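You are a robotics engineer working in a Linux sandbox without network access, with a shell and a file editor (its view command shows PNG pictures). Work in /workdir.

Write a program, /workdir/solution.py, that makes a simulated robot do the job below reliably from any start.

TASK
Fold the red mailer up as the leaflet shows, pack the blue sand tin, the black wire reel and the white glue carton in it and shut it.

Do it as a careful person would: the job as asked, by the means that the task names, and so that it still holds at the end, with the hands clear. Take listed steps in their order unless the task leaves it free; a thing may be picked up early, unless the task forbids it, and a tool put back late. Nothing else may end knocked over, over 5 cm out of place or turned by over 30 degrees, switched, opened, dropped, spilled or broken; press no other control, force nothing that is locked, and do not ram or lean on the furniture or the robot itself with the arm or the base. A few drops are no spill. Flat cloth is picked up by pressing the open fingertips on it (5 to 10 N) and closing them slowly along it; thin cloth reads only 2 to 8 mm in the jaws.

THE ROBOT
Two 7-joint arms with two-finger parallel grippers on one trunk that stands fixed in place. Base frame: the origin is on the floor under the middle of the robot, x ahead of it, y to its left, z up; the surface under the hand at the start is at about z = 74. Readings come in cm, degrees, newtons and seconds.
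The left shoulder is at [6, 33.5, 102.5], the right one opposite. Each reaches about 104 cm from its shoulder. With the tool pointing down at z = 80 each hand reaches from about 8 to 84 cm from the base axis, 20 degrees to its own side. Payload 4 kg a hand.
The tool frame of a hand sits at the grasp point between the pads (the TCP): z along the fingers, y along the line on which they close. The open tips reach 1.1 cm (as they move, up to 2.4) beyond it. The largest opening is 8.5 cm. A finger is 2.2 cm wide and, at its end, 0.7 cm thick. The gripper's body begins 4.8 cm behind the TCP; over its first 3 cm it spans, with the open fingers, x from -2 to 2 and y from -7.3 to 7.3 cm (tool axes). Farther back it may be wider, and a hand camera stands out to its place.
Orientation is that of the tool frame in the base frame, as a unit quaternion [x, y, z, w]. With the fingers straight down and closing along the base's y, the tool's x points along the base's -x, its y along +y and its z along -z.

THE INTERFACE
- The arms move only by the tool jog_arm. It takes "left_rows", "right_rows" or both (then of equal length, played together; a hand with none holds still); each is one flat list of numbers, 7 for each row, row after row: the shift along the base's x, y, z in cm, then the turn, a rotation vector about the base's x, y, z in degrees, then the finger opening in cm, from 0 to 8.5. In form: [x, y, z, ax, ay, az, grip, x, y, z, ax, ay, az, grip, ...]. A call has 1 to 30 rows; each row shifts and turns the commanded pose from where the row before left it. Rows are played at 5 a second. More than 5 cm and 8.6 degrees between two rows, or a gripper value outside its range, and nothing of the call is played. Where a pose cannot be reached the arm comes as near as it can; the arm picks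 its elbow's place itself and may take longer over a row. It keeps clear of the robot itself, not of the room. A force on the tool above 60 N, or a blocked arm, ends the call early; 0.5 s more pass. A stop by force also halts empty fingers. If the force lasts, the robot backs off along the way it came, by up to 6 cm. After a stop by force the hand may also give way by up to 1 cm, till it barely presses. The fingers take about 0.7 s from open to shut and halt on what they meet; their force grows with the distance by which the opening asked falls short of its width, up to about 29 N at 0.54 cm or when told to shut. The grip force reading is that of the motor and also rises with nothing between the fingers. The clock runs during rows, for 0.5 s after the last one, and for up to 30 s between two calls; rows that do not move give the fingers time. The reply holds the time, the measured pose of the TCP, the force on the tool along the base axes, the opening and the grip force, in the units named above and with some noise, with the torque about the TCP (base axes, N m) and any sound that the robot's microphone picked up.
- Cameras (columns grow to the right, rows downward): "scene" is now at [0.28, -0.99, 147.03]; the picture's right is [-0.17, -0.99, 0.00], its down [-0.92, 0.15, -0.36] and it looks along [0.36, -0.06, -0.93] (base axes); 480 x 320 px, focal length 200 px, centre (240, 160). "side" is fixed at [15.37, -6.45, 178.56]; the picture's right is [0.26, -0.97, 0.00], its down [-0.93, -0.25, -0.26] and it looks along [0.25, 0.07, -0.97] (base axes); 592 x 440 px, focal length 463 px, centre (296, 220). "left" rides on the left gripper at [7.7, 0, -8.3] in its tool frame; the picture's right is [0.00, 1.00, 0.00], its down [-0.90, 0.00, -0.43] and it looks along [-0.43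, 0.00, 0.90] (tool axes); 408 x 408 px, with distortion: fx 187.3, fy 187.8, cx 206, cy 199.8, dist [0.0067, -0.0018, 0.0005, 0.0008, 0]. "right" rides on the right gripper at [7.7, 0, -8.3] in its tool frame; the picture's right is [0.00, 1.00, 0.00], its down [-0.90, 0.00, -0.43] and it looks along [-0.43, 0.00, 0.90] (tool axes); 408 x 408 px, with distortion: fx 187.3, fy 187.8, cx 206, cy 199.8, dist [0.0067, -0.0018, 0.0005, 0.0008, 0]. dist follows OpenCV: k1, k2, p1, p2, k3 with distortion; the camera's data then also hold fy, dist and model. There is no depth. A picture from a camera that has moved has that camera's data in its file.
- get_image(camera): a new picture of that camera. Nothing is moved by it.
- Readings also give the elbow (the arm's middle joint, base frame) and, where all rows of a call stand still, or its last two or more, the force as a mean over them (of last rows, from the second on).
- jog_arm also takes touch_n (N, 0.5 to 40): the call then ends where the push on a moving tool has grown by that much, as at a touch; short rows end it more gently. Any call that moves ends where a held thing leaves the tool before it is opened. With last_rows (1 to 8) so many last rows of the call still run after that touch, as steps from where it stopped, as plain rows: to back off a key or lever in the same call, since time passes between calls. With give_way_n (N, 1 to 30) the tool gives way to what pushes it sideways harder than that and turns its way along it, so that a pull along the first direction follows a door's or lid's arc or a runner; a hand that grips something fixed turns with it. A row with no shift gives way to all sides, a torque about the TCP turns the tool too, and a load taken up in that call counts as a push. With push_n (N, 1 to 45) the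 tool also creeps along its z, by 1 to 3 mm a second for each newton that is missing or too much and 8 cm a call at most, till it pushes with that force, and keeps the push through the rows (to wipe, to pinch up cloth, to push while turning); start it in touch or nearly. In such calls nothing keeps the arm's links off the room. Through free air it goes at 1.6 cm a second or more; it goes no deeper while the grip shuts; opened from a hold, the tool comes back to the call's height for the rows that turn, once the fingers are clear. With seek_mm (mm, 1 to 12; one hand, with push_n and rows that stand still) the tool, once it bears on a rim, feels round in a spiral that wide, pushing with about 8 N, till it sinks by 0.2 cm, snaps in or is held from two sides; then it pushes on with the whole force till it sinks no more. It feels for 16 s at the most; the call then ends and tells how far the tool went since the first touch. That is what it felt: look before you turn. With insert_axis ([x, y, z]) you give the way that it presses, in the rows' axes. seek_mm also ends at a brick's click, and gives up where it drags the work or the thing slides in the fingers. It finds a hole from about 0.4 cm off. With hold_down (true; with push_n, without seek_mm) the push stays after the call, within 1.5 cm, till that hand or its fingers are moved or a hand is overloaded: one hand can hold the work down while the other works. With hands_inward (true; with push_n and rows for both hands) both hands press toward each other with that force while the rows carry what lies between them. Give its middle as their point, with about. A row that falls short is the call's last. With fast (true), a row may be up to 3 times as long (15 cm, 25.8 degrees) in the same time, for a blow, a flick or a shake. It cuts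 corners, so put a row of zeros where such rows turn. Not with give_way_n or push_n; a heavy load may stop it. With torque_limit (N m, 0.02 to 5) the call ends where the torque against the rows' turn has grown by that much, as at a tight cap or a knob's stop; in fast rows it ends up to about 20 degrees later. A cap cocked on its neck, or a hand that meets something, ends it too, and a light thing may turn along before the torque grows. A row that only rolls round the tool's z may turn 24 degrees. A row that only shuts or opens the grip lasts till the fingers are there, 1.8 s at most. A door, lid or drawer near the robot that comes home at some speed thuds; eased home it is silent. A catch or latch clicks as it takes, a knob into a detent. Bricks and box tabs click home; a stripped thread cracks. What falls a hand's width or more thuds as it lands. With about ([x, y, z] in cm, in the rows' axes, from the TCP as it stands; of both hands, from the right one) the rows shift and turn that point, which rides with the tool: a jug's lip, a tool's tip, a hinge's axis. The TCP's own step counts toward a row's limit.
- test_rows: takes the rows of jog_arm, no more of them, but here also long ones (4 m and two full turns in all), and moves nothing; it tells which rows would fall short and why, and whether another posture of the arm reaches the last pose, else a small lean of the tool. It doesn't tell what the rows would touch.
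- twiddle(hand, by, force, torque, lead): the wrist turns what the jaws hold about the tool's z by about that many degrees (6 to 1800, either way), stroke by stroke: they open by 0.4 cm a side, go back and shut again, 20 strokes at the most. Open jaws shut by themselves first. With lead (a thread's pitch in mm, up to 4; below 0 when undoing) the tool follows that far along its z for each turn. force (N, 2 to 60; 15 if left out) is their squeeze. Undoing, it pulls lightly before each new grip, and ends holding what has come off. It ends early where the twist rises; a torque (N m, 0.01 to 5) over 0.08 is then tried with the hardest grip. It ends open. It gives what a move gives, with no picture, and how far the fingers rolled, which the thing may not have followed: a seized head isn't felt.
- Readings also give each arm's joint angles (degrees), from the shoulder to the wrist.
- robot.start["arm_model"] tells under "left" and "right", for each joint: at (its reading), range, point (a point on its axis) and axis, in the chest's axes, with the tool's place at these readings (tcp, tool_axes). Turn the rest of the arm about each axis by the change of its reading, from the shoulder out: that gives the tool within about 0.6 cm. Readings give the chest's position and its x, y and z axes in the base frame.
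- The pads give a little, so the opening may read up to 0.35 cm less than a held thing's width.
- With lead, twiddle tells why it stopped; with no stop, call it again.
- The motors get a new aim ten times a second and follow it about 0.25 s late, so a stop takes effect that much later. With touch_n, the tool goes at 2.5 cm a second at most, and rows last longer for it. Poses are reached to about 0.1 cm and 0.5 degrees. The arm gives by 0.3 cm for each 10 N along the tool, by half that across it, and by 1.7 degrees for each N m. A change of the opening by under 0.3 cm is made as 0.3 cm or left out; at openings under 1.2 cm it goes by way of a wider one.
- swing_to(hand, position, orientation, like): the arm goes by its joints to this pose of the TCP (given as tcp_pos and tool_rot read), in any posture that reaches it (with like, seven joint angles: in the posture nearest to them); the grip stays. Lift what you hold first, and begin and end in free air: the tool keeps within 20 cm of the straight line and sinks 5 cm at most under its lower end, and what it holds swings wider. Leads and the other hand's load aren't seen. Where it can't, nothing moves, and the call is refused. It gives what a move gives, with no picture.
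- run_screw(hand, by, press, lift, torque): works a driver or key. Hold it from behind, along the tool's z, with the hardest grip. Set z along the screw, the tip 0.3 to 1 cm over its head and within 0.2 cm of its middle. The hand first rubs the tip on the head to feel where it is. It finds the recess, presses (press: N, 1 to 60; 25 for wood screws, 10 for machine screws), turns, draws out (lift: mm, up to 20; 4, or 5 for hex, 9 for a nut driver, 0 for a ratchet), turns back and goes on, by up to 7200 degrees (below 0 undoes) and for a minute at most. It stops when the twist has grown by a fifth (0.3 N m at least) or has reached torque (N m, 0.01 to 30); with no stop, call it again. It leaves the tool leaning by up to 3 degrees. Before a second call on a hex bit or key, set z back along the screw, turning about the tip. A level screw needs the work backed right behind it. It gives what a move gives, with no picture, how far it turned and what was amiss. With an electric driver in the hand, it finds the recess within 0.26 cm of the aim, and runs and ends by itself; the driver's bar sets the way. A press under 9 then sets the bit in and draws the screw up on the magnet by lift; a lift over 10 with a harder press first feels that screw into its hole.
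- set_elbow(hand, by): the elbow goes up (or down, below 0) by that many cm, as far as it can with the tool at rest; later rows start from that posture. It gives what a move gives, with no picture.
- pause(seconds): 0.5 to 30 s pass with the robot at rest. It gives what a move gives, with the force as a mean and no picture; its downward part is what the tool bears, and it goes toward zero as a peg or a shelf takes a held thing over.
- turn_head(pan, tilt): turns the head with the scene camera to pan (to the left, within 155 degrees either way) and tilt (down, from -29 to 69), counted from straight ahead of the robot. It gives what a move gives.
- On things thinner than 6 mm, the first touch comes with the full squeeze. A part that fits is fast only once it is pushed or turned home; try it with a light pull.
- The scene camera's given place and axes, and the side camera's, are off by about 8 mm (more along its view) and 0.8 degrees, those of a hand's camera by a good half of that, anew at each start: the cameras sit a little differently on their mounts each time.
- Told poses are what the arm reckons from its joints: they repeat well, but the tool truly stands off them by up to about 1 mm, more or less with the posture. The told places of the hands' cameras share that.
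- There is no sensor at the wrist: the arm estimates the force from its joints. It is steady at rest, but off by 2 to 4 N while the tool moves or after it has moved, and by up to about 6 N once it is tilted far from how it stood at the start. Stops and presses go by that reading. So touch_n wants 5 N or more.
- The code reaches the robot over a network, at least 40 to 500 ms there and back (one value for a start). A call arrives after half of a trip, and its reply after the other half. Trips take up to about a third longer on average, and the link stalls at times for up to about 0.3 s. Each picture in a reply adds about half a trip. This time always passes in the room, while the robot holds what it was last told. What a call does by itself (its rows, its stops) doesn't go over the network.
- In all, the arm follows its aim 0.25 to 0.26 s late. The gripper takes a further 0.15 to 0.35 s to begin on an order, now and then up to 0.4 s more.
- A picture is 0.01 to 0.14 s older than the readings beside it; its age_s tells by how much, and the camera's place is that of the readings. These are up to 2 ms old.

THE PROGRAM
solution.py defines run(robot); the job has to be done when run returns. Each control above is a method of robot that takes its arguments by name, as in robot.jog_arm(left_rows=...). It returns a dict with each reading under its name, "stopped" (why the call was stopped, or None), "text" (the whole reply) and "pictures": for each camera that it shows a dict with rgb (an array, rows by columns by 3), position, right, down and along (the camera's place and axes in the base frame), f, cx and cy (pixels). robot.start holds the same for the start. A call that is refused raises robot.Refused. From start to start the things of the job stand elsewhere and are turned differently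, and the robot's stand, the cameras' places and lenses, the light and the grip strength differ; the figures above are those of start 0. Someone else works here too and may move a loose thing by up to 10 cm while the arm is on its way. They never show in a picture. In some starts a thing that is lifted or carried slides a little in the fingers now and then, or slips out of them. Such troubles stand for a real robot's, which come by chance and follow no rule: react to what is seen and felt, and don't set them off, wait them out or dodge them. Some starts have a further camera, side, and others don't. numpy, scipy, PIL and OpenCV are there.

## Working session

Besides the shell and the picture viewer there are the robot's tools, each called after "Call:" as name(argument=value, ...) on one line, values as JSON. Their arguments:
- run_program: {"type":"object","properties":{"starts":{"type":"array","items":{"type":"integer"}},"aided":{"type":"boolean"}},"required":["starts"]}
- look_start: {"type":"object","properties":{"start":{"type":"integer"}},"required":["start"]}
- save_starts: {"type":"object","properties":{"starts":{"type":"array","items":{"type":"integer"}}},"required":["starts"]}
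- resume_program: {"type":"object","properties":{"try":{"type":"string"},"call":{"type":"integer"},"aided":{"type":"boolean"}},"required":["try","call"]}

Start 0 reads:
t: 0.0
left_tcp_pos: [52.65, 13.43, 102.13]
left_tool_rot: [0.0, 1.0, 0.0, 0.0]
left_contact_force: [0.0, 0.0, 0.0]
left_moment: [0.0, 0.0, 0.0]
left_gripper_width: 8.51
left_gripper_force: 0.1
left_joint angles: [-0.6, 34.2, -42.6, 72.7, 22.6, 81.4, 139.8]
left_elbow: [29.31, 33.98, 137.49]
right_tcp_pos: [49.32, -22.84, 106.58]
right_tool_rot: [-0.001, 1.0, 0.001, 0.001]
right_contact_force: [0.0, 0.0, 0.0]
right_moment: [0.0, 0.0, 0.0]
right_gripper_width: 8.51
right_gripper_force: 0.0
right_joint angles: [-20.9, 27.3, -55.0, 79.0, 22.2, 84.8, 147.1]
right_elbow: [23.29, -40.5, 140.09]
chest position: [-0.01, -0.0, 102.48]
chest axes: [[1.0, 0.0004, 0.0], [-0.0004, 1.0, 0.0], [0.0, 0.0, 1.0]]
head pan, tilt: [-9.6, 68.8]
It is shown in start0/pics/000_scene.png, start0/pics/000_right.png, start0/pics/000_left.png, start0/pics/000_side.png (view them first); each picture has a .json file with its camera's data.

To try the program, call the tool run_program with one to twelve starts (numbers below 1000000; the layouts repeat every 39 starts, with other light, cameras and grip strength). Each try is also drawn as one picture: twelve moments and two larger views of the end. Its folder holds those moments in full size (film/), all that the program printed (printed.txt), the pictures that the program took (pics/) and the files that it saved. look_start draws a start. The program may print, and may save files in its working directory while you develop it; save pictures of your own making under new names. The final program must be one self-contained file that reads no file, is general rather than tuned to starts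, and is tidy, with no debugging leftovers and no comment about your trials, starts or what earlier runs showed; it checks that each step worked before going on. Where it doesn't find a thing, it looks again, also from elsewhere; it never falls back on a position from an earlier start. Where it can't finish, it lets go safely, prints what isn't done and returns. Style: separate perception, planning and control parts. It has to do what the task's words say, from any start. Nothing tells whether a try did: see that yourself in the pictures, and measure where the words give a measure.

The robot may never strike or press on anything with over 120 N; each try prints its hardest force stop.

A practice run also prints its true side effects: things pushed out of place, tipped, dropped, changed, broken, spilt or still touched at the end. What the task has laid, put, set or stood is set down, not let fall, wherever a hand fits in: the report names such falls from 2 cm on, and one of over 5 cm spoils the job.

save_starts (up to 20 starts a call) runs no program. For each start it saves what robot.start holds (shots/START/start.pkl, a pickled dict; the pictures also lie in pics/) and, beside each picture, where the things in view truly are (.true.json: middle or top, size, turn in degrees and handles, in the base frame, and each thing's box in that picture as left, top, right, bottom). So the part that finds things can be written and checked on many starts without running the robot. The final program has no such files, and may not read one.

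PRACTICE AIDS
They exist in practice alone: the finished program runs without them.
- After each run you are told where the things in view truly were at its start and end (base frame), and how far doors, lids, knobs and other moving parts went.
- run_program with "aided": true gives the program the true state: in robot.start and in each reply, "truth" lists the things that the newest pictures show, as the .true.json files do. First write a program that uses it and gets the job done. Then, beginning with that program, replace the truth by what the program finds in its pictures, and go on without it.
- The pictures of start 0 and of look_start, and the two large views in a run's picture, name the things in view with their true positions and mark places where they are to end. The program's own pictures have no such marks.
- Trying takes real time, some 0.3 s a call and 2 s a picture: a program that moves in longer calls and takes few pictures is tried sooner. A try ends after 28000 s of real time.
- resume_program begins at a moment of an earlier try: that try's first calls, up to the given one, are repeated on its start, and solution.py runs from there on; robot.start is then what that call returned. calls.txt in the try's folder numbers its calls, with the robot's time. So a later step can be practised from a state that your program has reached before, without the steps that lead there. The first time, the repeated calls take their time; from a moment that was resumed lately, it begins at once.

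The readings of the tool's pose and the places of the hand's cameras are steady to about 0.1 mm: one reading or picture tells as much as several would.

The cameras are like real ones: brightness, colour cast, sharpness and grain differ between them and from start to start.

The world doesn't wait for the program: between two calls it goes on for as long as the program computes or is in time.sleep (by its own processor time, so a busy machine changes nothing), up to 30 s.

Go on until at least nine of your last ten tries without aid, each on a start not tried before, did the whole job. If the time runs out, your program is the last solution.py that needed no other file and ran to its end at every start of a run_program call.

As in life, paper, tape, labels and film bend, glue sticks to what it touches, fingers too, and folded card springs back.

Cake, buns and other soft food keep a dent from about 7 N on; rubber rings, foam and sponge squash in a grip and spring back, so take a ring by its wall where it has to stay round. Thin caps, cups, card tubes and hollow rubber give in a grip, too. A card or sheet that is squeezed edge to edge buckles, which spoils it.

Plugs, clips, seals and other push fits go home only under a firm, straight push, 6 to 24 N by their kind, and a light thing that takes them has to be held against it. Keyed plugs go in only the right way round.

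```bash
cd /workdir; ls -laR . | head -60; for f in start0/pics/*.json; do echo $f; cat $f; echo; done; nproc; free -g; python3 -V
```

```text
.:
total 16
drwxr-xr-x  4 agent agent 4096 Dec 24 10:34 .
drwxr-xr-x 22 root  root  4096 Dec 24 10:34 ..
drwxr-xr-x  2 agent agent 4096 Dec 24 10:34 pics
drwxr-xr-x  3 agent agent 4096 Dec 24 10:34 start0

./pics:
total 8
drwxr-xr-x 2 agent agent 4096 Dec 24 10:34 .
drwxr-xr-x 4 agent agent 4096 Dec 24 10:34 ..

./start0:
total 12
drwxr-xr-x 3 agent agent 4096 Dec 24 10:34 .
drwxr-xr-x 4 agent agent 4096 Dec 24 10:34 ..
drwxr-xr-x 2 agent agent 4096 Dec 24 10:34 pics

./start0/pics:
total 1128
drwxr-xr-x 2 agent agent   4096 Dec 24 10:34 .
drwxr-xr-x 3 agent agent   4096 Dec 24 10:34 ..
-rw-r--r-- 1 agent agent    270 Jan  1  1970 000_left.json
-rw-r--r-- 1 agent agent 271102 Jan  1  1970 000_left.png
-rw-r--r-- 1 agent agent    272 Jan  1  1970 000_right.json
-rw-r--r-- 1 agent agent 251495 Jan  1  1970 000_right.png
-rw-r--r-- 1 agent agent    194 Jan  1  1970 000_scene.json
-rw-r--r-- 1 agent agent 238314 Jan  1  1970 000_scene.png
-rw-r--r-- 1 agent agent    195 Jan  1  1970 000_side.json
-rw-r--r-- 1 agent agent 358226 Jan  1  1970 000_side.png
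start0/pics/000_left.json
{"position": [44.98, 13.59, 110.42], "right": [-0.0018, 1.0, -0.0001], "down": [0.903, 0.0017, 0.4296], "along": [0.4297, 0.0008, -0.903], "f": 187.3, "cx": 206.0, "cy": 199.8, "fy": 187.8, "dist": [0.0067, -0.0018, 0.0005, 0.0008, 0], "model": "radial", "age_s": 0.107}
start0/pics/000_right.json
{"position": [41.58, -22.91, 115.02], "right": [-0.0025, 1.0, 0.0014], "down": [0.9026, 0.0017, 0.4305], "along": [0.4305, 0.0024, -0.9026], "f": 187.3, "cx": 206.0, "cy": 199.8, "fy": 187.8, "dist": [0.0067, -0.0018, 0.0005, 0.0008, 0], "model": "radial", "age_s": 0.113}
start0/pics/000_scene.json
{"position": [0.28, -0.99, 147.03], "right": [-0.166, -0.9861, 0.0], "down": [-0.9191, 0.1547, -0.3624], "along": [0.3573, -0.0602, -0.932], "f": 199.7, "cx": 240.0, "cy": 160.0, "age_s": 0.113}
start0/pics/000_side.json
{"position": [15.37, -6.45, 178.56], "right": [0.2585, -0.966, 0.0], "down": [-0.9329, -0.2496, -0.2595], "along": [0.2507, 0.0671, -0.9657], "f": 463.1, "cx": 296.0, "cy": 220.0, "age_s": 0.119}
2
               total        used        free      shared  buff/cache   available
Mem:               3           0           3           0           0           3
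Swap:              0           0           0
Python 3.13.15
```

View /workdir/start0/pics/000_scene.png

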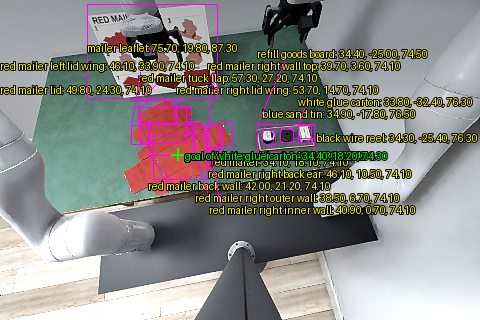

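View /workdir/start0/pics/000_side.png

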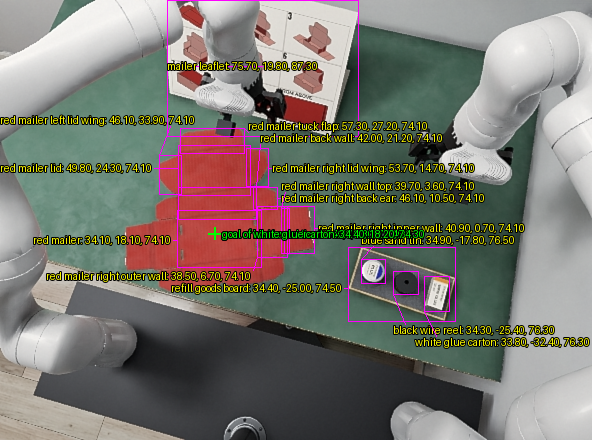

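View /workdir/start0/pics/000_left.png

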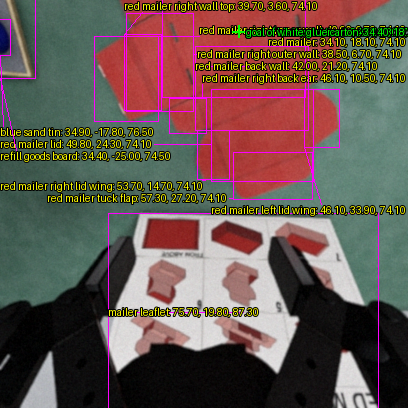

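View /workdir/start0/pics/000_right.png

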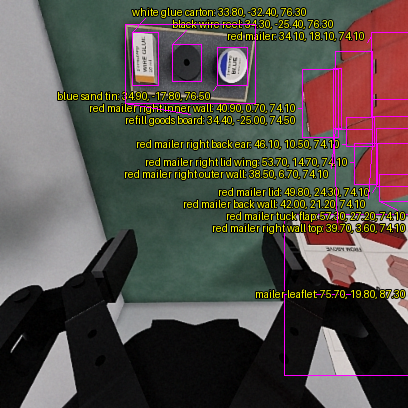

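Call:
save_starts(starts=[0,1,2,3,4,5,6,7,8,9,10,11,12,13,14,15,16,17,18,19])

```text
shots/0: start.pkl, pics/000_scene.true.json, pics/000_right.true.json, pics/000_left.true.json, pics/000_side.true.json
shots/1: start.pkl, pics/000_scene.true.json, pics/000_right.true.json, pics/000_left.true.json, pics/000_side.true.json
shots/2: start.pkl, pics/000_scene.true.json, pics/000_right.true.json, pics/000_left.true.json, pics/000_side.true.json
shots/3: start.pkl, pics/000_scene.true.json, pics/000_right.true.json, pics/000_left.true.json, pics/000_side.true.json
shots/4: start.pkl, pics/000_scene.true.json, pics/000_right.true.json, pics/000_left.true.json, pics/000_side.true.json
shots/5: start.pkl, pics/000_scene.true.json, pics/000_right.true.json, pics/000_left.true.json, pics/000_side.true.json
shots/6: start.pkl, pics/000_scene.true.json, pics/000_right.true.json, pics/000_left.true.json, pics/000_side.true.json
shots/7: start.pkl, pics/000_scene.true.json, pics/000_right.true.json, pics/000_left.true.json, pics/000_side.true.json
shots/8: start.pkl, pics/000_scene.true.json, pics/000_right.true.json, pics/000_left.true.json, pics/000_side.true.json
shots/9: start.pkl, pics/000_scene.true.json, pics/000_right.true.json, pics/000_left.true.json, pics/000_side.true.json
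shots/10: start.pkl, pics/000_scene.true.json, pics/000_right.true.json, pics/000_left.true.json, pics/000_side.true.json
shots/11: start.pkl, pics/000_scene.true.json, pics/000_right.true.json, pics/000_left.true.json, pics/000_side.true.json
shots/12: start.pkl, pics/000_scene.true.json, pics/000_right.true.json, pics/000_left.true.json, pics/000_side.true.json
shots/13: start.pkl, pics/000_scene.true.json, pics/000_right.true.json, pics/000_left.true.json, pics/000_side.true.json
shots/14: start.pkl, pics/000_scene.true.json, pics/000_right.true.json, pics/000_left.true.json, pics/000_side.true.json
shots/15: start.pkl, pics/000_scene.true.json, pics/000_right.true.json, pics/000_left.true.json, pics/000_side.true.json
shots/16: start.pkl, pics/000_scene.true.json, pics/000_right.true.json, pics/000_left.true.json, pics/000_side.true.json
shots/17: start.pkl, pics/000_scene.true.json, pics/000_right.true.json, pics/000_left.true.json, pics/000_side.true.json
shots/18: start.pkl, pics/000_scene.true.json, pics/000_right.true.json, pics/000_left.true.json, pics/000_side.true.json
shots/19: start.pkl, pics/000_scene.true.json, pics/000_right.true.json, pics/000_left.true.json, pics/000_side.true.json
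```

Call:
save_starts(starts=[20,21,22,23,24,25,26,27,28,29,30,31,32,33,34,35,36,37,38])

```text
shots/20: start.pkl, pics/000_scene.true.json, pics/000_right.true.json, pics/000_left.true.json, pics/000_side.true.json
shots/21: start.pkl, pics/000_scene.true.json, pics/000_right.true.json, pics/000_left.true.json, pics/000_side.true.json
shots/22: start.pkl, pics/000_scene.true.json, pics/000_right.true.json, pics/000_left.true.json, pics/000_side.true.json
shots/23: start.pkl, pics/000_scene.true.json, pics/000_right.true.json, pics/000_left.true.json, pics/000_side.true.json
shots/24: start.pkl, pics/000_scene.true.json, pics/000_right.true.json, pics/000_left.true.json, pics/000_side.true.json
shots/25: start.pkl, pics/000_scene.true.json, pics/000_right.true.json, pics/000_left.true.json, pics/000_side.true.json
shots/26: start.pkl, pics/000_scene.true.json, pics/000_right.true.json, pics/000_left.true.json, pics/000_side.true.json
shots/27: start.pkl, pics/000_scene.true.json, pics/000_right.true.json, pics/000_left.true.json, pics/000_side.true.json
shots/28: start.pkl, pics/000_scene.true.json, pics/000_right.true.json, pics/000_left.true.json, pics/000_side.true.json
shots/29: start.pkl, pics/000_scene.true.json, pics/000_right.true.json, pics/000_left.true.json, pics/000_side.true.json
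shots/30: start.pkl, pics/000_scene.true.json, pics/000_right.true.json, pics/000_left.true.json, pics/000_side.true.json
shots/31: start.pkl, pics/000_scene.true.json, pics/000_right.true.json, pics/000_left.true.json, pics/000_side.true.json
shots/32: start.pkl, pics/000_scene.true.json, pics/000_right.true.json, pics/000_left.true.json, pics/000_side.true.json
shots/33: start.pkl, pics/000_scene.true.json, pics/000_right.true.json, pics/000_left.true.json, pics/000_side.true.json
shots/34: start.pkl, pics/000_scene.true.json, pics/000_right.true.json, pics/000_left.true.json, pics/000_side.true.json
shots/35: start.pkl, pics/000_scene.true.json, pics/000_right.true.json, pics/000_left.true.json, pics/000_side.true.json
shots/36: start.pkl, pics/000_scene.true.json, pics/000_right.true.json, pics/000_left.true.json, pics/000_side.true.json
shots/37: start.pkl, pics/000_scene.true.json, pics/000_right.true.json, pics/000_left.true.json, pics/000_side.true.json
shots/38: start.pkl, pics/000_scene.true.json, pics/000_right.true.json, pics/000_left.true.json, pics/000_side.true.json
```

```bash
cd /workdir; cat shots/0/pics/000_side.true.json | python3 -m json.tool --compact | head -c 6000; echo; python3 -c "
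import pickle
d=pickle.load(open('shots/0/start.pkl','rb'))
for k,v in d.items():
    if k=='pictures':
        for c,p in v.items(): print(c,{a:(b if a!='rgb' else b.shape) for a,b in p.items()})
    else: print(k,':',v)
"
```

```text
{"time_s":0.0,"things":[{"name":"red mailer","centre":[34.1,18.1,74.1],"size":[18.6,11.3,0.3],"yaw":-68.0,"tilt":0,"foot_top_z":[74.0,74.3],"box":[177,210,261,267]},{"name":"blue sand tin","centre":[34.9,-17.8,76.5],"size":[5.0,5.0,3.1],"yaw":176.0,"tilt":0,"foot_top_z":[75.0,78.1],"box":[361,259,385,283]},{"name":"red mailer inside","top":[34.4,18.2,74.3],"size":[14.2,8.6],"yaw":-68.0},{"name":"black wire reel","centre":[34.3,-25.4,76.3],"size":[4.8,4.8,2.6],"yaw":176.0,"tilt":0,"foot_top_z":[75.0,77.6],"box":[393,271,418,294]},{"name":"white glue carton","centre":[33.8,-32.4,76.3],"size":[6.6,3.2,2.6],"yaw":176.0,"tilt":0,"foot_top_z":[75.0,77.6],"box":[424,276,449,311]},{"name":"red mailer right lid wing","centre":[53.7,14.7,74.1],"handles":[[55.5,13.3,74.1]],"moves":"turns","axis":[-0.93,-0.37,0.0],"pivot":[52.7,16.6,74.1],"now":0.0,"shut_open":[90.0,0.0],"box":[246,148,268,186]},{"name":"red mailer right back ear","centre":[46.1,10.5,74.1],"handles":[[46.4,8.5,74.1]],"moves":"turns","axis":[-0.93,-0.37,0.0],"pivot":[45.4,12.9,74.1],"now":0.0,"shut_open":[90.0,0.0],"box":[253,187,277,209]},{"name":"red mailer lid","centre":[49.8,24.3,74.1],"moves":"turns","axis":[0.37,-0.93,0.0],"pivot":[44.7,22.3,74.1],"now":-0.0,"shut_open":[90.0,0.0],"box":[178,145,250,195]},{"name":"mailer leaflet","centre":[75.7,19.8,87.3],"size":[42.0,19.3,26.5],"yaw":-92.0,"tilt":0,"foot_top_z":[74.0,100.5],"box":[167,0,358,136]},{"name":"red mailer back wall","centre":[42.0,21.2,74.1],"moves":"turns","axis":[0.37,-0.93,0.0],"pivot":[39.3,20.1,74.1],"now":-0.0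,"shut_open":[90.0,0.0],"box":[178,187,256,219]},{"name":"red mailer tuck flap","centre":[57.3,27.2,74.1],"handles":[[58.9,27.9,74.1]],"moves":"turns","axis":[0.37,-0.93,0.0],"pivot":[54.9,26.3,74.1],"now":-0.0,"shut_open":[90.0,0.0],"box":[180,128,244,153]},{"name":"red mailer right outer wall","centre":[38.5,6.7,74.1],"moves":"turns","axis":[-0.93,-0.37,0.0],"pivot":[37.5,9.4,74.1],"now":-0.0,"shut_open":[90.0,0.0],"box":[257,206,287,257]},{"name":"red mailer right wall top","centre":[39.7,3.6,74.1],"moves":"turns","axis":[-0.93,-0.37,0.0],"pivot":[39.6,4.0,74.1],"now":0.0,"shut_open":[90.0,0.0],"box":[281,208,289,253]},{"name":"red mailer right inner wall","centre":[40.9,0.7,74.1],"handles":[[41.7,-1.2,74.1]],"moves":"turns","axis":[-0.93,-0.37,0.0],"pivot":[39.8,3.3,74.1],"now":0.0,"shut_open":[90.0,0.0],"box":[284,206,314,253]},{"name":"red mailer left lid wing","centre":[46.1,33.9,74.1],"handles":[[46.5,36.2,74.1]],"moves":"turns","axis":[0.93,0.37,0.0],"pivot":[46.7,31.8,74.1],"now":0.0,"shut_open":[90.0,0.0],"box":[159,155,181,194]},{"name":"refill goods board","centre":[34.4,-25.0,74.5],"size":[10.0,22.0,1.0],"yaw":176.0,"tilt":0,"foot_top_z":[74.0,75.0],"box":[348,247,455,321]}]}

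stopped : None
text : t: 0.0
left_tcp_pos: [52.65, 13.43, 102.13]
left_tool_rot: [0.0, 1.0, 0.0, 0.0]
left_contact_force: [0.0, 0.0, 0.0]
left_moment: [0.0, 0.0, 0.0]
left_gripper_width: 8.51
left_gripper_force: 0.1
left_joint angles: [-0.6, 34.2, -42.6, 72.7, 22.6, 81.4, 139.8]
left_elbow: [29.31, 33.98, 137.49]
right_tcp_pos: [49.32, -22.84, 106.58]
right_tool_rot: [-0.001, 1.0, 0.001, 0.001]
right_contact_force: [0.0, 0.0, 0.0]
right_moment: [0.0, 0.0, 0.0]
right_gripper_width: 8.51
right_gripper_force: 0.0
right_joint angles: [-20.9, 27.3, -55.0, 79.0, 22.2, 84.8, 147.1]
right_elbow: [23.29, -40.5, 140.09]
chest position: [-0.01, -0.0, 102.48]
chest axes: [[1.0, 0.0004, 0.0], [-0.0004, 1.0, 0.0], [0.0, 0.0, 1.0]]
head pan, tilt: [-9.6, 68.8]
t : 0.0
left_tcp_pos : [52.65, 13.43, 102.13]
left_tool_rot : [0.0, 1.0, 0.0, 0.0]
left_contact_force : [0.0, 0.0, 0.0]
left_moment : [0.0, 0.0, 0.0]
left_gripper_width : 8.51
left_gripper_force : 0.1
left_joint angles : [-0.6, 34.2, -42.6, 72.7, 22.6, 81.4, 139.8]
left_elbow : [29.31, 33.98, 137.49]
right_tcp_pos : [49.32, -22.84, 106.58]
right_tool_rot : [-0.001, 1.0, 0.001, 0.001]
right_contact_force : [0.0, 0.0, 0.0]
right_moment : [0.0, 0.0, 0.0]
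right_gripper_width : 8.51
right_gripper_force : 0.0
right_joint angles : [-20.9, 27.3, -55.0, 79.0, 22.2, 84.8, 147.1]
right_elbow : [23.29, -40.5, 140.09]
chest position : [-0.01, -0.0, 102.48]
chest axes : [[1.0, 0.0004, 0.0], [-0.0004, 1.0, 0.0], [0.0, 0.0, 1.0]]
head pan, tilt : [-9.6, 68.8]
scene {'position': array([  0.28,  -0.99, 147.03]), 'right': array([-0.166 , -0.9861,  0.    ]), 'down': array([-0.9191,  0.1547, -0.3624]), 'along': array([ 0.3573, -0.0602, -0.932 ]), 'f': 199.7, 'cx': 240.0, 'cy': 160.0, 'age_s': 0.113, 'rgb': (320, 480, 3)}
right {'position': array([ 41.58, -22.91, 115.02]), 'right': array([-0.0025,  1.    ,  0.0014]), 'down': array([0.9026, 0.0017, 0.4305]), 'along': array([ 0.4305,  0.0024, -0.9026]), 'f': 187.3, 'cx': 206.0, 'cy': 199.8, 'fy': 187.8, 'dist': array([ 0.0067, -0.0018,  0.0005,  0.0008,  0.    ]), 'model': 'radial', 'age_s': 0.113, 'rgb': (408, 408, 3)}
left {'position': array([ 44.98,  13.59, 110.42]), 'right': array([-1.8e-03,  1.0e+00, -1.0e-04]), 'down': array([0.903 , 0.0017, 0.4296]), 'along': array([ 4.297e-01,  8.000e-04, -9.030e-01]), 'f': 187.3, 'cx': 206.0, 'cy': 199.8, 'fy': 187.8, 'dist': array([ 0.0067, -0.0018,  0.0005,  0.0008,  0.    ]), 'model': 'radial', 'age_s': 0.107, 'rgb': (408, 408, 3)}
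side {'position': array([ 15.37,  -6.45, 178.56]), 'right': array([ 0.2585, -0.966 ,  0.    ]), 'down': array([-0.9329, -0.2496, -0.2595]), 'along': array([ 0.2507,  0.0671, -0.9657]), 'f': 463.1, 'cx': 296.0, 'cy': 220.0, 'age_s': 0.119, 'rgb': (440, 592, 3)}
arm_model : {'left': {'at': [-0.64, 34.19, -42.63, 72.72, 22.64, 81.4, 139.79], 'range': [[-175.0, 175.0], [-126.0, 126.0], [-175.0, 175.0], [2.0, 145.0], [-175.0, 175.0], [-117.0, 117.0], [-175.0, 175.0]], 'point': [[6.0, 33.0, -12.84], [5.99, 33.54, 0.0], [17.81, 34.31, 17.4], [29.28, 33.97, 35.05], [44.67, 20.19, 32.18], [52.66, 13.42, 30.6], [52.65, 13.4, 13.86]], 'axis': [[0.0, 0.0, -1.0], [-0.0112, 0.9999, 0.0], [0.5619, 0.0063, 0.8272], [0.5519, 0.742, -0.3806], [0.7553, -0.6382, -0.1491], [0.6454, 0.7638, 0.0001], [0.0004, -0.0002, -1.0]], 'slides': [False, False, False, False, False, False, False], 'tcp': [52.66, 13.4, -0.35], 'tool_axes': [[-1.0, -0.0002, -0.0004], [-0.0002, 1.0, -0.0002], [0.0004, -0.0002, -1.0]]}, 'right': {'at': [-20.9, 27.32, -55.03, 79.03, 22.16, 84.8, 147.1], 'range': [[-175.0, 175.0], [-126.0, 126.0], [-175.0, 175.0], [2.0, 145.0], [-175.0, 175.0], [-117.0, 117.0], [-175.0, 175.0]], 'point': [[6.0, -33.0, -12.84], [5.81, -33.5, 0.0], [14.6, -37.54, 18.69], [23.32, -40.48, 37.62], [40.43, -28.67, 36.0], [49.27, -22.92, 35.06], [49.28, -22.88, 18.31]], 'axis': [[0.0, 0.0, 1.0], [0.3567, 0.9342, 0.0], [-0.4287, 0.1637, -0.8885], [-0.4757, 0.7952, 0.3761], [-0.8356, -0.542, 0.0892], [-0.5442, 0.839, 0.0004], [-0.0011, -0.0011, 1.0]], 'slides': [False, False, False, False, False, False, False], 'tcp': [49.3, -22.87, 4.11], 'tool_axes': [[-1.0, -0.0011, -0.0011], [-0.0011, 1.0, 0.0011], [0.0011, 0.0011, -1.0]]}}
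```

```bash
cd /workdir; mkdir -p v; python3 -c "
from PIL import Image
im=Image.open('shots/0/pics/000_side.png'); im=im.resize((im.width*3,im.height*3),Image.LANCZOS); im.save('v/a.png')
"; pip list 2>/dev/null
```

```text
(no output)
```

View /workdir/v/a.png

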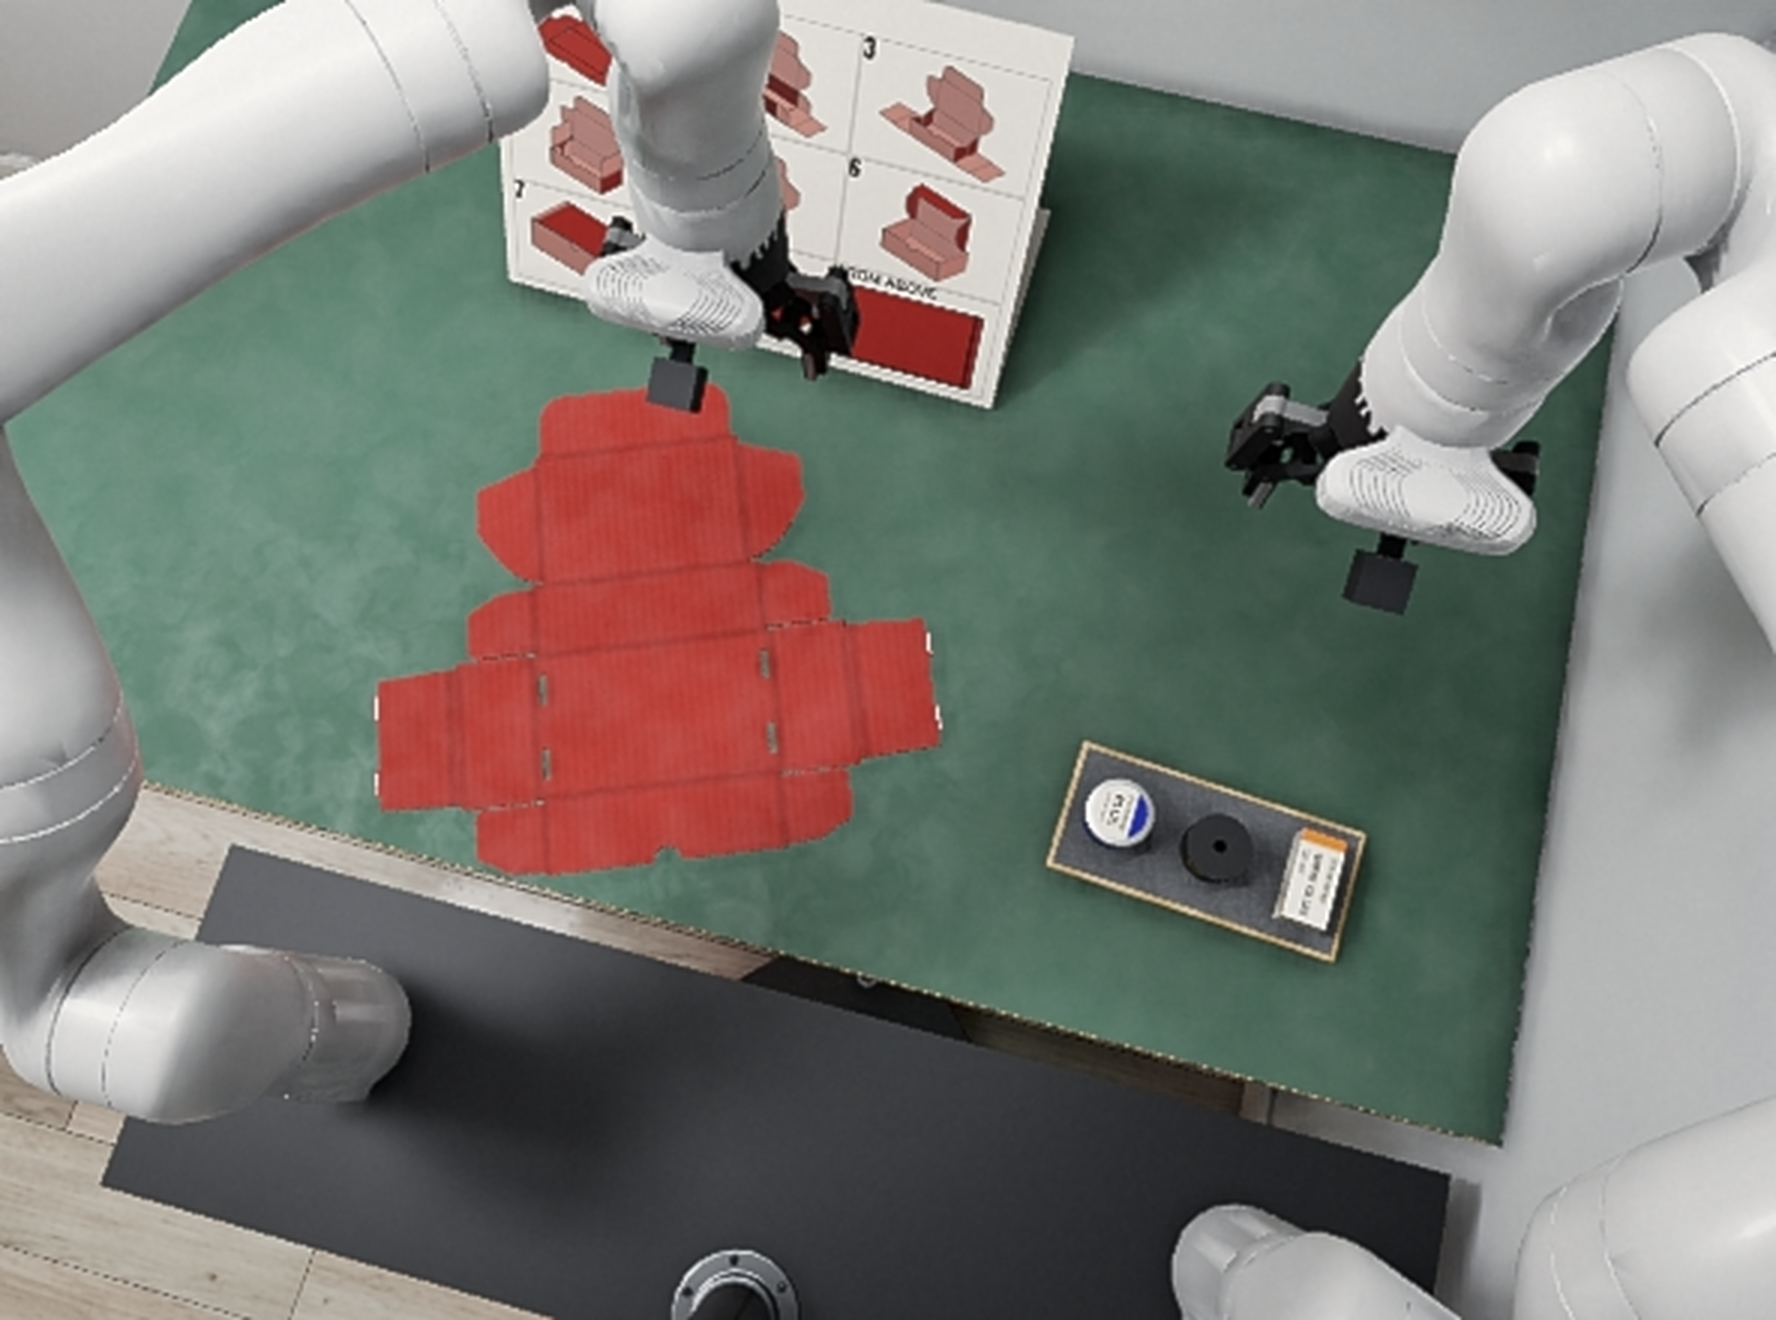

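```bash
cd /workdir; cat > survey.py <<'E'
import json,glob,pickle
for s in range(39):
    T={}
    for f in glob.glob(f'shots/{s}/pics/*.true.json'):
        for t in json.load(open(f))['things']: T[t['name']]=t
    d=pickle.load(open(f'shots/{s}/start.pkl','rb'))
    m=T['red mailer']
    print(s,list(d['pictures']),'M',m['centre'],m['size'],m['yaw'],'in',T.get('red mailer inside',{}).get('size'))
    print('    ',[(n,t['centre'],t['size'],t['yaw']) for n,t in T.items() if not n.startswith('red mailer')])
E
python3 survey.py
```

```text
0 ['scene', 'right', 'left', 'side'] M [34.1, 18.1, 74.1] [18.6, 11.3, 0.3] -68.0 in [14.2, 8.6]
     [('blue sand tin', [34.9, -17.8, 76.5], [5.0, 5.0, 3.1], 176.0), ('black wire reel', [34.3, -25.4, 76.3], [4.8, 4.8, 2.6], 176.0), ('white glue carton', [33.8, -32.4, 76.3], [6.6, 3.2, 2.6], 176.0), ('mailer leaflet', [75.7, 19.8, 87.3], [42.0, 19.3, 26.5], -92.0), ('refill goods board', [34.4, -25.0, 74.5], [10.0, 22.0, 1.0], 176.0)]
1 ['scene', 'right', 'left', 'side'] M [50.2, 17.8, 74.1] [18.6, 11.3, 0.3] -72.0 in [14.2, 8.6]
     [('blue sand tin', [52.8, -14.7, 76.5], [5.0, 5.0, 3.1], -174.0), ('black wire reel', [53.6, -22.2, 76.3], [4.8, 4.8, 2.6], -174.0), ('white glue carton', [54.4, -29.3, 76.3], [6.6, 3.2, 2.6], -174.0), ('refill goods board', [53.6, -21.8, 74.5], [10.0, 22.0, 1.0], -174.0)]
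2 ['scene', 'right', 'left', 'side'] M [62.6, 13.9, 74.1] [18.6, 11.3, 0.3] -86.0 in [14.2, 8.6]
     [('blue sand tin', [56.4, -23.0, 76.5], [5.0, 5.0, 3.1], -85.0), ('black wire reel', [63.9, -22.4, 76.3], [4.8, 4.8, 2.6], -85.0), ('white glue carton', [71.0, -21.7, 76.3], [6.6, 3.2, 2.6], -85.0)]
3 ['scene', 'right', 'left', 'side'] M [43.4, 2.7, 74.1] [18.6, 11.3, 0.3] -98.0 in [14.2, 8.6]
     [('blue sand tin', [37.9, -31.5, 76.5], [5.0, 5.0, 3.1], -63.0), ('black wire reel', [44.6, -28.1, 76.3], [4.8, 4.8, 2.6], -63.0), ('white glue carton', [51.0, -24.9, 76.3], [6.6, 3.2, 2.6], -63.0), ('refill goods board', [44.3, -28.3, 74.5], [10.0, 22.0, 1.0], -63.0)]
4 ['scene', 'right', 'left', 'side'] M [41.6, 12.5, 74.1] [18.6, 11.3, 0.3] -123.0 in [14.2, 8.6]
     [('blue sand tin', [38.9, -18.9, 76.5], [5.0, 5.0, 3.1], -144.0), ('black wire reel', [43.4, -25.1, 76.3], [4.8, 4.8, 2.6], -144.0), ('white glue carton', [47.6, -30.8, 76.3], [6.6, 3.2, 2.6], -144.0), ('refill goods board', [43.2, -24.7, 74.5], [10.0, 22.0, 1.0], -144.0)]
5 ['scene', 'right', 'left', 'side'] M [60.2, 13.9, 74.1] [18.6, 11.3, 0.3] -77.0 in [14.2, 8.6]
     [('blue sand tin', [73.5, -23.0, 76.5], [5.0, 5.0, 3.1], 93.0), ('black wire reel', [65.9, -23.4, 76.3], [4.8, 4.8, 2.6], 93.0), ('white glue carton', [58.8, -23.8, 76.3], [6.6, 3.2, 2.6], 93.0), ('refill goods board', [66.3, -23.4, 74.5], [10.0, 22.0, 1.0], 93.0)]
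6 ['scene', 'right', 'left', 'side'] M [51.7, 13.5, 74.1] [18.6, 11.3, 0.3] -99.0 in [14.2, 8.6]
     [('blue sand tin', [64.0, -17.5, 76.5], [5.0, 5.0, 3.1], 170.0), ('black wire reel', [62.7, -25.0, 76.3], [4.8, 4.8, 2.6], 170.0), ('white glue carton', [61.5, -32.0, 76.3], [6.6, 3.2, 2.6], 170.0), ('refill goods board', [62.8, -24.6, 74.5], [10.0, 22.0, 1.0], 170.0)]
7 ['scene', 'right', 'left', 'side'] M [50.5, 16.6, 74.1] [18.6, 11.3, 0.3] -105.0 in [14.2, 8.6]
     [('blue sand tin', [51.6, -20.6, 76.5], [5.0, 5.0, 3.1], -85.0), ('black wire reel', [59.1, -19.9, 76.3], [4.8, 4.8, 2.6], -85.0), ('white glue carton', [66.2, -19.3, 76.3], [6.6, 3.2, 2.6], -85.0)]
8 ['scene', 'right', 'left', 'side'] M [30.5, 4.7, 74.1] [18.6, 11.3, 0.3] -90.0 in [14.2, 8.6]
     [('blue sand tin', [37.7, -29.1, 76.5], [5.0, 5.0, 3.1], -14.0), ('black wire reel', [39.5, -21.7, 76.3], [4.8, 4.8, 2.6], -14.0), ('white glue carton', [41.2, -14.8, 76.3], [6.6, 3.2, 2.6], -14.0), ('mailer leaflet', [75.6, 11.3, 87.3], [42.0, 19.3, 26.5], -90.0)]
9 ['scene', 'right', 'left', 'side'] M [35.8, 6.2, 74.1] [18.6, 11.3, 0.3] -101.0 in [14.2, 8.6]
     [('blue sand tin', [44.9, -22.1, 76.5], [5.0, 5.0, 3.1], 95.0), ('black wire reel', [37.4, -22.7, 76.3], [4.8, 4.8, 2.6], 95.0), ('white glue carton', [30.3, -23.4, 76.3], [6.6, 3.2, 2.6], 95.0), ('mailer leaflet', [80.7, 7.9, 87.3], [42.0, 19.3, 26.5], -89.0)]
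10 ['scene', 'right', 'left', 'side'] M [39.2, 12.2, 74.1] [18.6, 11.3, 0.3] -70.0 in [14.2, 8.6]
     [('blue sand tin', [44.9, -20.6, 76.5], [5.0, 5.0, 3.1], 64.0), ('black wire reel', [38.1, -17.2, 76.3], [4.8, 4.8, 2.6], 64.0), ('white glue carton', [31.7, -14.1, 76.3], [6.6, 3.2, 2.6], 64.0), ('refill goods board', [38.4, -17.4, 74.5], [10.0, 22.0, 1.0], 64.0)]
11 ['scene', 'right', 'left', 'side'] M [34.1, 13.3, 74.1] [18.6, 11.3, 0.3] -72.0 in [14.2, 8.6]
     [('blue sand tin', [32.2, -17.6, 76.5], [5.0, 5.0, 3.1], -88.0), ('black wire reel', [39.8, -17.4, 76.3], [4.8, 4.8, 2.6], -88.0), ('white glue carton', [46.9, -17.2, 76.3], [6.6, 3.2, 2.6], -88.0), ('refill goods board', [39.4, -17.4, 74.5], [10.0, 22.0, 1.0], -88.0), ('mailer leaflet', [75.3, 12.8, 87.3], [42.0, 19.3, 26.5], -91.0)]
12 ['scene', 'right', 'left', 'side'] M [45.3, 14.0, 74.1] [18.6, 11.3, 0.3] -73.0 in [14.2, 8.6]
     [('blue sand tin', [44.6, -16.2, 76.5], [5.0, 5.0, 3.1], 152.0), ('black wire reel', [41.0, -22.9, 76.3], [4.8, 4.8, 2.6], 152.0), ('white glue carton', [37.6, -29.1, 76.3], [6.6, 3.2, 2.6], 152.0), ('refill goods board', [41.2, -22.5, 74.5], [10.0, 22.0, 1.0], 152.0)]
13 ['scene', 'right', 'left', 'side'] M [31.9, 16.1, 74.1] [18.6, 11.3, 0.3] -92.0 in [14.2, 8.6]
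     [('blue sand tin', [33.5, -12.9, 76.5], [5.0, 5.0, 3.1], 178.0), ('black wire reel', [33.3, -20.5, 76.3], [4.8, 4.8, 2.6], 178.0), ('white glue carton', [33.1, -27.6, 76.3], [6.6, 3.2, 2.6], 178.0), ('mailer leaflet', [75.6, 12.6, 87.3], [42.0, 19.3, 26.5], -91.0), ('refill goods board', [33.3, -20.1, 74.5], [10.0, 22.0, 1.0], 178.0)]
14 ['scene', 'right', 'left', 'side'] M [44.3, 15.8, 74.1] [18.6, 11.3, 0.3] -86.0 in [14.2, 8.6]
     [('blue sand tin', [42.4, -14.3, 76.5], [5.0, 5.0, 3.1], 173.0), ('black wire reel', [41.5, -21.8, 76.3], [4.8, 4.8, 2.6], 173.0), ('white glue carton', [40.7, -28.9, 76.3], [6.6, 3.2, 2.6], 173.0), ('refill goods board', [41.6, -21.4, 74.5], [10.0, 22.0, 1.0], 173.0)]
15 ['scene', 'right', 'left', 'side'] M [53.4, 11.8, 74.1] [18.6, 11.3, 0.3] -70.0 in [14.2, 8.6]
     [('blue sand tin', [47.9, -15.6, 76.5], [5.0, 5.0, 3.1], -174.0), ('black wire reel', [48.7, -23.2, 76.3], [4.8, 4.8, 2.6], -174.0), ('white glue carton', [49.5, -30.2, 76.3], [6.6, 3.2, 2.6], -174.0), ('refill goods board', [48.7, -22.8, 74.5], [10.0, 22.0, 1.0], -174.0)]
16 ['scene', 'right', 'left', 'side'] M [39.6, 1.0, 74.1] [18.6, 11.3, 0.3] -67.0 in [14.2, 8.6]
     [('blue sand tin', [32.7, -31.6, 76.5], [5.0, 5.0, 3.1], -114.0), ('black wire reel', [39.6, -34.7, 76.3], [4.8, 4.8, 2.6], -114.0), ('white glue carton', [46.1, -37.6, 76.3], [6.6, 3.2, 2.6], -114.0)]
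17 ['scene', 'right', 'left', 'side'] M [52.2, 8.0, 74.1] [18.6, 11.3, 0.3] -120.0 in [14.2, 8.6]
     [('blue sand tin', [46.8, -29.3, 76.5], [5.0, 5.0, 3.1], -46.0), ('black wire reel', [52.3, -24.0, 76.3], [4.8, 4.8, 2.6], -46.0), ('white glue carton', [57.4, -19.1, 76.3], [6.6, 3.2, 2.6], -46.0)]
18 ['scene', 'right', 'left', 'side'] M [43.0, 19.0, 74.1] [18.6, 11.3, 0.3] -95.0 in [14.2, 8.6]
     [('blue sand tin', [52.2, -24.9, 76.5], [5.0, 5.0, 3.1], 100.0), ('black wire reel', [44.7, -26.3, 76.3], [4.8, 4.8, 2.6], 100.0), ('white glue carton', [37.8, -27.5, 76.3], [6.6, 3.2, 2.6], 100.0), ('refill goods board', [45.1, -26.2, 74.5], [10.0, 22.0, 1.0], 100.0)]
19 ['scene', 'right', 'left', 'side'] M [39.1, 12.7, 74.1] [18.6, 11.3, 0.3] -125.0 in [14.2, 8.6]
     [('blue sand tin', [47.4, -20.8, 76.5], [5.0, 5.0, 3.1], 140.0), ('black wire reel', [42.5, -26.6, 76.3], [4.8, 4.8, 2.6], 140.0), ('white glue carton', [38.0, -32.0, 76.3], [6.6, 3.2, 2.6], 140.0), ('refill goods board', [42.8, -26.3, 74.5], [10.0, 22.0, 1.0], 140.0)]
20 ['scene', 'right', 'left', 'side'] M [39.6, 7.7, 74.1] [18.6, 11.3, 0.3] -95.0 in [14.2, 8.6]
     [('blue sand tin', [42.7, -38.6, 76.5], [5.0, 5.0, 3.1], -14.0), ('black wire reel', [44.6, -31.2, 76.3], [4.8, 4.8, 2.6], -14.0), ('white glue carton', [46.4, -24.4, 76.3], [6.6, 3.2, 2.6], -14.0), ('refill goods board', [44.5, -31.6, 74.5], [10.0, 22.0, 1.0], -14.0)]
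21 ['scene', 'right', 'left', 'side'] M [44.9, 11.8, 74.1] [18.6, 11.3, 0.3] -71.0 in [14.2, 8.6]
     [('blue sand tin', [51.0, -18.8, 76.5], [5.0, 5.0, 3.1], 98.0), ('black wire reel', [43.5, -19.9, 76.3], [4.8, 4.8, 2.6], 98.0), ('white glue carton', [36.5, -20.9, 76.3], [6.6, 3.2, 2.6], 98.0), ('refill goods board', [43.9, -19.8, 74.5], [10.0, 22.0, 1.0], 98.0)]
22 ['scene', 'right', 'left', 'side'] M [32.6, 15.4, 74.1] [18.6, 11.3, 0.3] -84.0 in [14.2, 8.6]
     [('blue sand tin', [30.7, -17.6, 76.5], [5.0, 5.0, 3.1], -67.0), ('black wire reel', [37.7, -14.6, 76.3], [4.8, 4.8, 2.6], -67.0), ('white glue carton', [44.2, -11.9, 76.3], [6.6, 3.2, 2.6], -67.0), ('refill goods board', [37.3, -14.8, 74.5], [10.0, 22.0, 1.0], -67.0), ('mailer leaflet', [75.1, 10.3, 87.3], [42.0, 19.3, 26.5], -90.0)]
23 ['scene', 'right', 'left', 'side'] M [44.8, 16.0, 74.1] [18.6, 11.3, 0.3] -79.0 in [14.2, 8.6]
     [('blue sand tin', [39.5, -25.2, 76.5], [5.0, 5.0, 3.1], -49.0), ('black wire reel', [45.2, -20.2, 76.3], [4.8, 4.8, 2.6], -49.0), ('white glue carton', [50.5, -15.5, 76.3], [6.6, 3.2, 2.6], -49.0)]
24 ['scene', 'right', 'left', 'side'] M [52.6, 14.1, 74.1] [18.6, 11.3, 0.3] -114.0 in [14.2, 8.6]
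     [('blue sand tin', [48.3, -15.1, 76.5], [5.0, 5.0, 3.1], -178.0), ('black wire reel', [48.6, -22.7, 76.3], [4.8, 4.8, 2.6], -178.0), ('white glue carton', [48.9, -29.8, 76.3], [6.6, 3.2, 2.6], -178.0), ('refill goods board', [48.6, -22.3, 74.5], [10.0, 22.0, 1.0], -178.0)]
25 ['scene', 'right', 'left', 'side'] M [45.3, 17.6, 74.1] [18.6, 11.3, 0.3] -70.0 in [14.2, 8.6]
     [('blue sand tin', [37.8, -17.4, 76.5], [5.0, 5.0, 3.1], -158.0), ('black wire reel', [40.6, -24.4, 76.3], [4.8, 4.8, 2.6], -158.0), ('white glue carton', [43.3, -31.0, 76.3], [6.6, 3.2, 2.6], -158.0), ('refill goods board', [40.5, -24.1, 74.5], [10.0, 22.0, 1.0], -158.0)]
26 ['scene', 'right', 'left', 'side'] M [34.8, 16.7, 74.1] [18.6, 11.3, 0.3] -85.0 in [14.2, 8.6]
     [('blue sand tin', [41.2, -15.8, 76.5], [5.0, 5.0, 3.1], 94.0), ('black wire reel', [33.6, -16.4, 76.3], [4.8, 4.8, 2.6], 94.0), ('white glue carton', [26.5, -16.9, 76.3], [6.6, 3.2, 2.6], 94.0), ('refill goods board', [34.0, -16.4, 74.5], [10.0, 22.0, 1.0], 94.0), ('mailer leaflet', [75.0, 14.5, 87.3], [42.0, 19.3, 26.5], -90.0)]
27 ['scene', 'right', 'left', 'side'] M [43.8, 11.2, 74.1] [18.6, 11.3, 0.3] -124.0 in [14.2, 8.6]
     [('blue sand tin', [53.2, -15.0, 76.5], [5.0, 5.0, 3.1], -179.0), ('black wire reel', [53.3, -22.6, 76.3], [4.8, 4.8, 2.6], -179.0), ('white glue carton', [53.4, -29.7, 76.3], [6.6, 3.2, 2.6], -179.0), ('refill goods board', [53.3, -22.2, 74.5], [10.0, 22.0, 1.0], -179.0)]
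28 ['scene', 'right', 'left', 'side'] M [61.8, 15.1, 74.1] [18.6, 11.3, 0.3] -104.0 in [14.2, 8.6]
     [('blue sand tin', [68.1, -16.6, 76.5], [5.0, 5.0, 3.1], 144.0), ('black wire reel', [63.6, -22.7, 76.3], [4.8, 4.8, 2.6], 144.0), ('white glue carton', [59.4, -28.5, 76.3], [6.6, 3.2, 2.6], 144.0), ('refill goods board', [63.8, -22.4, 74.5], [10.0, 22.0, 1.0], 144.0)]
29 ['scene', 'right', 'left', 'side'] M [33.9, 10.3, 74.1] [18.6, 11.3, 0.3] -106.0 in [14.2, 8.6]
     [('blue sand tin', [31.2, -27.1, 76.5], [5.0, 5.0, 3.1], -26.0), ('black wire reel', [34.6, -20.3, 76.3], [4.8, 4.8, 2.6], -26.0), ('white glue carton', [37.8, -14.0, 76.3], [6.6, 3.2, 2.6], -26.0), ('mailer leaflet', [76.2, 11.1, 87.3], [42.0, 19.3, 26.5], -87.0)]
30 ['scene', 'right', 'left', 'side'] M [40.4, 3.6, 74.1] [18.6, 11.3, 0.3] -85.0 in [14.2, 8.6]
     [('blue sand tin', [41.1, -23.9, 76.5], [5.0, 5.0, 3.1], -96.0), ('black wire reel', [48.6, -24.7, 76.3], [4.8, 4.8, 2.6], -96.0), ('white glue carton', [55.7, -25.4, 76.3], [6.6, 3.2, 2.6], -96.0), ('refill goods board', [48.2, -24.7, 74.5], [10.0, 22.0, 1.0], -96.0)]
31 ['scene', 'right', 'left', 'side'] M [33.2, 9.3, 74.1] [18.6, 11.3, 0.3] -94.0 in [14.2, 8.6]
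     [('blue sand tin', [41.6, -21.3, 76.5], [5.0, 5.0, 3.1], 78.0), ('black wire reel', [34.2, -19.8, 76.3], [4.8, 4.8, 2.6], 78.0), ('white glue carton', [27.2, -18.4, 76.3], [6.6, 3.2, 2.6], 78.0), ('mailer leaflet', [76.2, 13.5, 87.3], [42.0, 19.3, 26.5], -91.0), ('refill goods board', [34.6, -19.9, 74.5], [10.0, 22.0, 1.0], 78.0)]
32 ['scene', 'right', 'left', 'side'] M [49.2, 16.8, 74.1] [18.6, 11.3, 0.3] -98.0 in [14.2, 8.6]
     [('blue sand tin', [61.0, -28.5, 76.5], [5.0, 5.0, 3.1], -13.0), ('black wire reel', [62.7, -21.1, 76.3], [4.8, 4.8, 2.6], -13.0), ('white glue carton', [64.3, -14.2, 76.3], [6.6, 3.2, 2.6], -13.0), ('refill goods board', [62.6, -21.5, 74.5], [10.0, 22.0, 1.0], -13.0)]
33 ['scene', 'right', 'left', 'side'] M [36.5, 18.9, 74.1] [18.6, 11.3, 0.3] -112.0 in [14.2, 8.6]
     [('blue sand tin', [41.7, -14.2, 76.5], [5.0, 5.0, 3.1], 176.0), ('black wire reel', [41.2, -21.8, 76.3], [4.8, 4.8, 2.6], 176.0), ('white glue carton', [40.7, -28.9, 76.3], [6.6, 3.2, 2.6], 176.0), ('mailer leaflet', [80.0, 14.5, 87.3], [42.0, 19.3, 26.5], -90.0), ('refill goods board', [41.2, -21.4, 74.5], [10.0, 22.0, 1.0], 176.0)]
34 ['scene', 'right', 'left', 'side'] M [63.1, 10.1, 74.1] [18.6, 11.3, 0.3] -116.0 in [14.2, 8.6]
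     [('blue sand tin', [67.9, -32.2, 76.5], [5.0, 5.0, 3.1], 8.0), ('black wire reel', [66.9, -24.7, 76.3], [4.8, 4.8, 2.6], 8.0), ('white glue carton', [65.9, -17.6, 76.3], [6.6, 3.2, 2.6], 8.0), ('refill goods board', [66.9, -25.1, 74.5], [10.0, 22.0, 1.0], 8.0)]
35 ['scene', 'right', 'left', 'side'] M [32.3, 10.2, 74.1] [18.6, 11.3, 0.3] -123.0 in [14.2, 8.6]
     [('blue sand tin', [43.8, -21.1, 76.5], [5.0, 5.0, 3.1], 77.0), ('black wire reel', [36.4, -19.4, 76.3], [4.8, 4.8, 2.6], 77.0), ('white glue carton', [29.4, -17.9, 76.3], [6.6, 3.2, 2.6], 77.0), ('refill goods board', [36.7, -19.5, 74.5], [10.0, 22.0, 1.0], 77.0)]
36 ['scene', 'right', 'left', 'side'] M [34.9, -0.7, 74.1] [18.6, 11.3, 0.3] -70.0 in [14.2, 8.6]
     [('blue sand tin', [51.6, -30.4, 76.5], [5.0, 5.0, 3.1], 88.0), ('black wire reel', [44.0, -30.2, 76.3], [4.8, 4.8, 2.6], 88.0), ('white glue carton', [37.0, -29.9, 76.3], [6.6, 3.2, 2.6], 88.0), ('refill goods board', [44.4, -30.2, 74.5], [10.0, 22.0, 1.0], 88.0)]
37 ['scene', 'right', 'left', 'side'] M [34.4, 10.9, 74.1] [18.6, 11.3, 0.3] -61.0 in [14.2, 8.6]
     [('blue sand tin', [28.0, -19.0, 76.5], [5.0, 5.0, 3.1], -93.0), ('black wire reel', [35.6, -19.3, 76.3], [4.8, 4.8, 2.6], -93.0), ('white glue carton', [42.7, -19.6, 76.3], [6.6, 3.2, 2.6], -93.0), ('refill goods board', [35.2, -19.3, 74.5], [10.0, 22.0, 1.0], -93.0)]
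38 ['scene', 'right', 'left', 'side'] M [54.8, 10.7, 74.1] [18.6, 11.3, 0.3] -84.0 in [14.2, 8.6]
     [('blue sand tin', [48.9, -29.7, 76.5], [5.0, 5.0, 3.1], -40.0), ('black wire reel', [53.8, -23.9, 76.3], [4.8, 4.8, 2.6], -40.0), ('white glue carton', [58.4, -18.5, 76.3], [6.6, 3.2, 2.6], -40.0), ('refill goods board', [53.5, -24.2, 74.5], [10.0, 22.0, 1.0], -40.0)]
```

```bash
cd /workdir; python3 -c "
from PIL import Image
W=Image.new('RGB',(480*4,320*5))
for s in range(20):
    W.paste(Image.open(f'shots/{s}/pics/000_scene.png'),((s%4)*480,(s//4)*320))
W.save('v/a.png')
"
```

```text
(no output)
```

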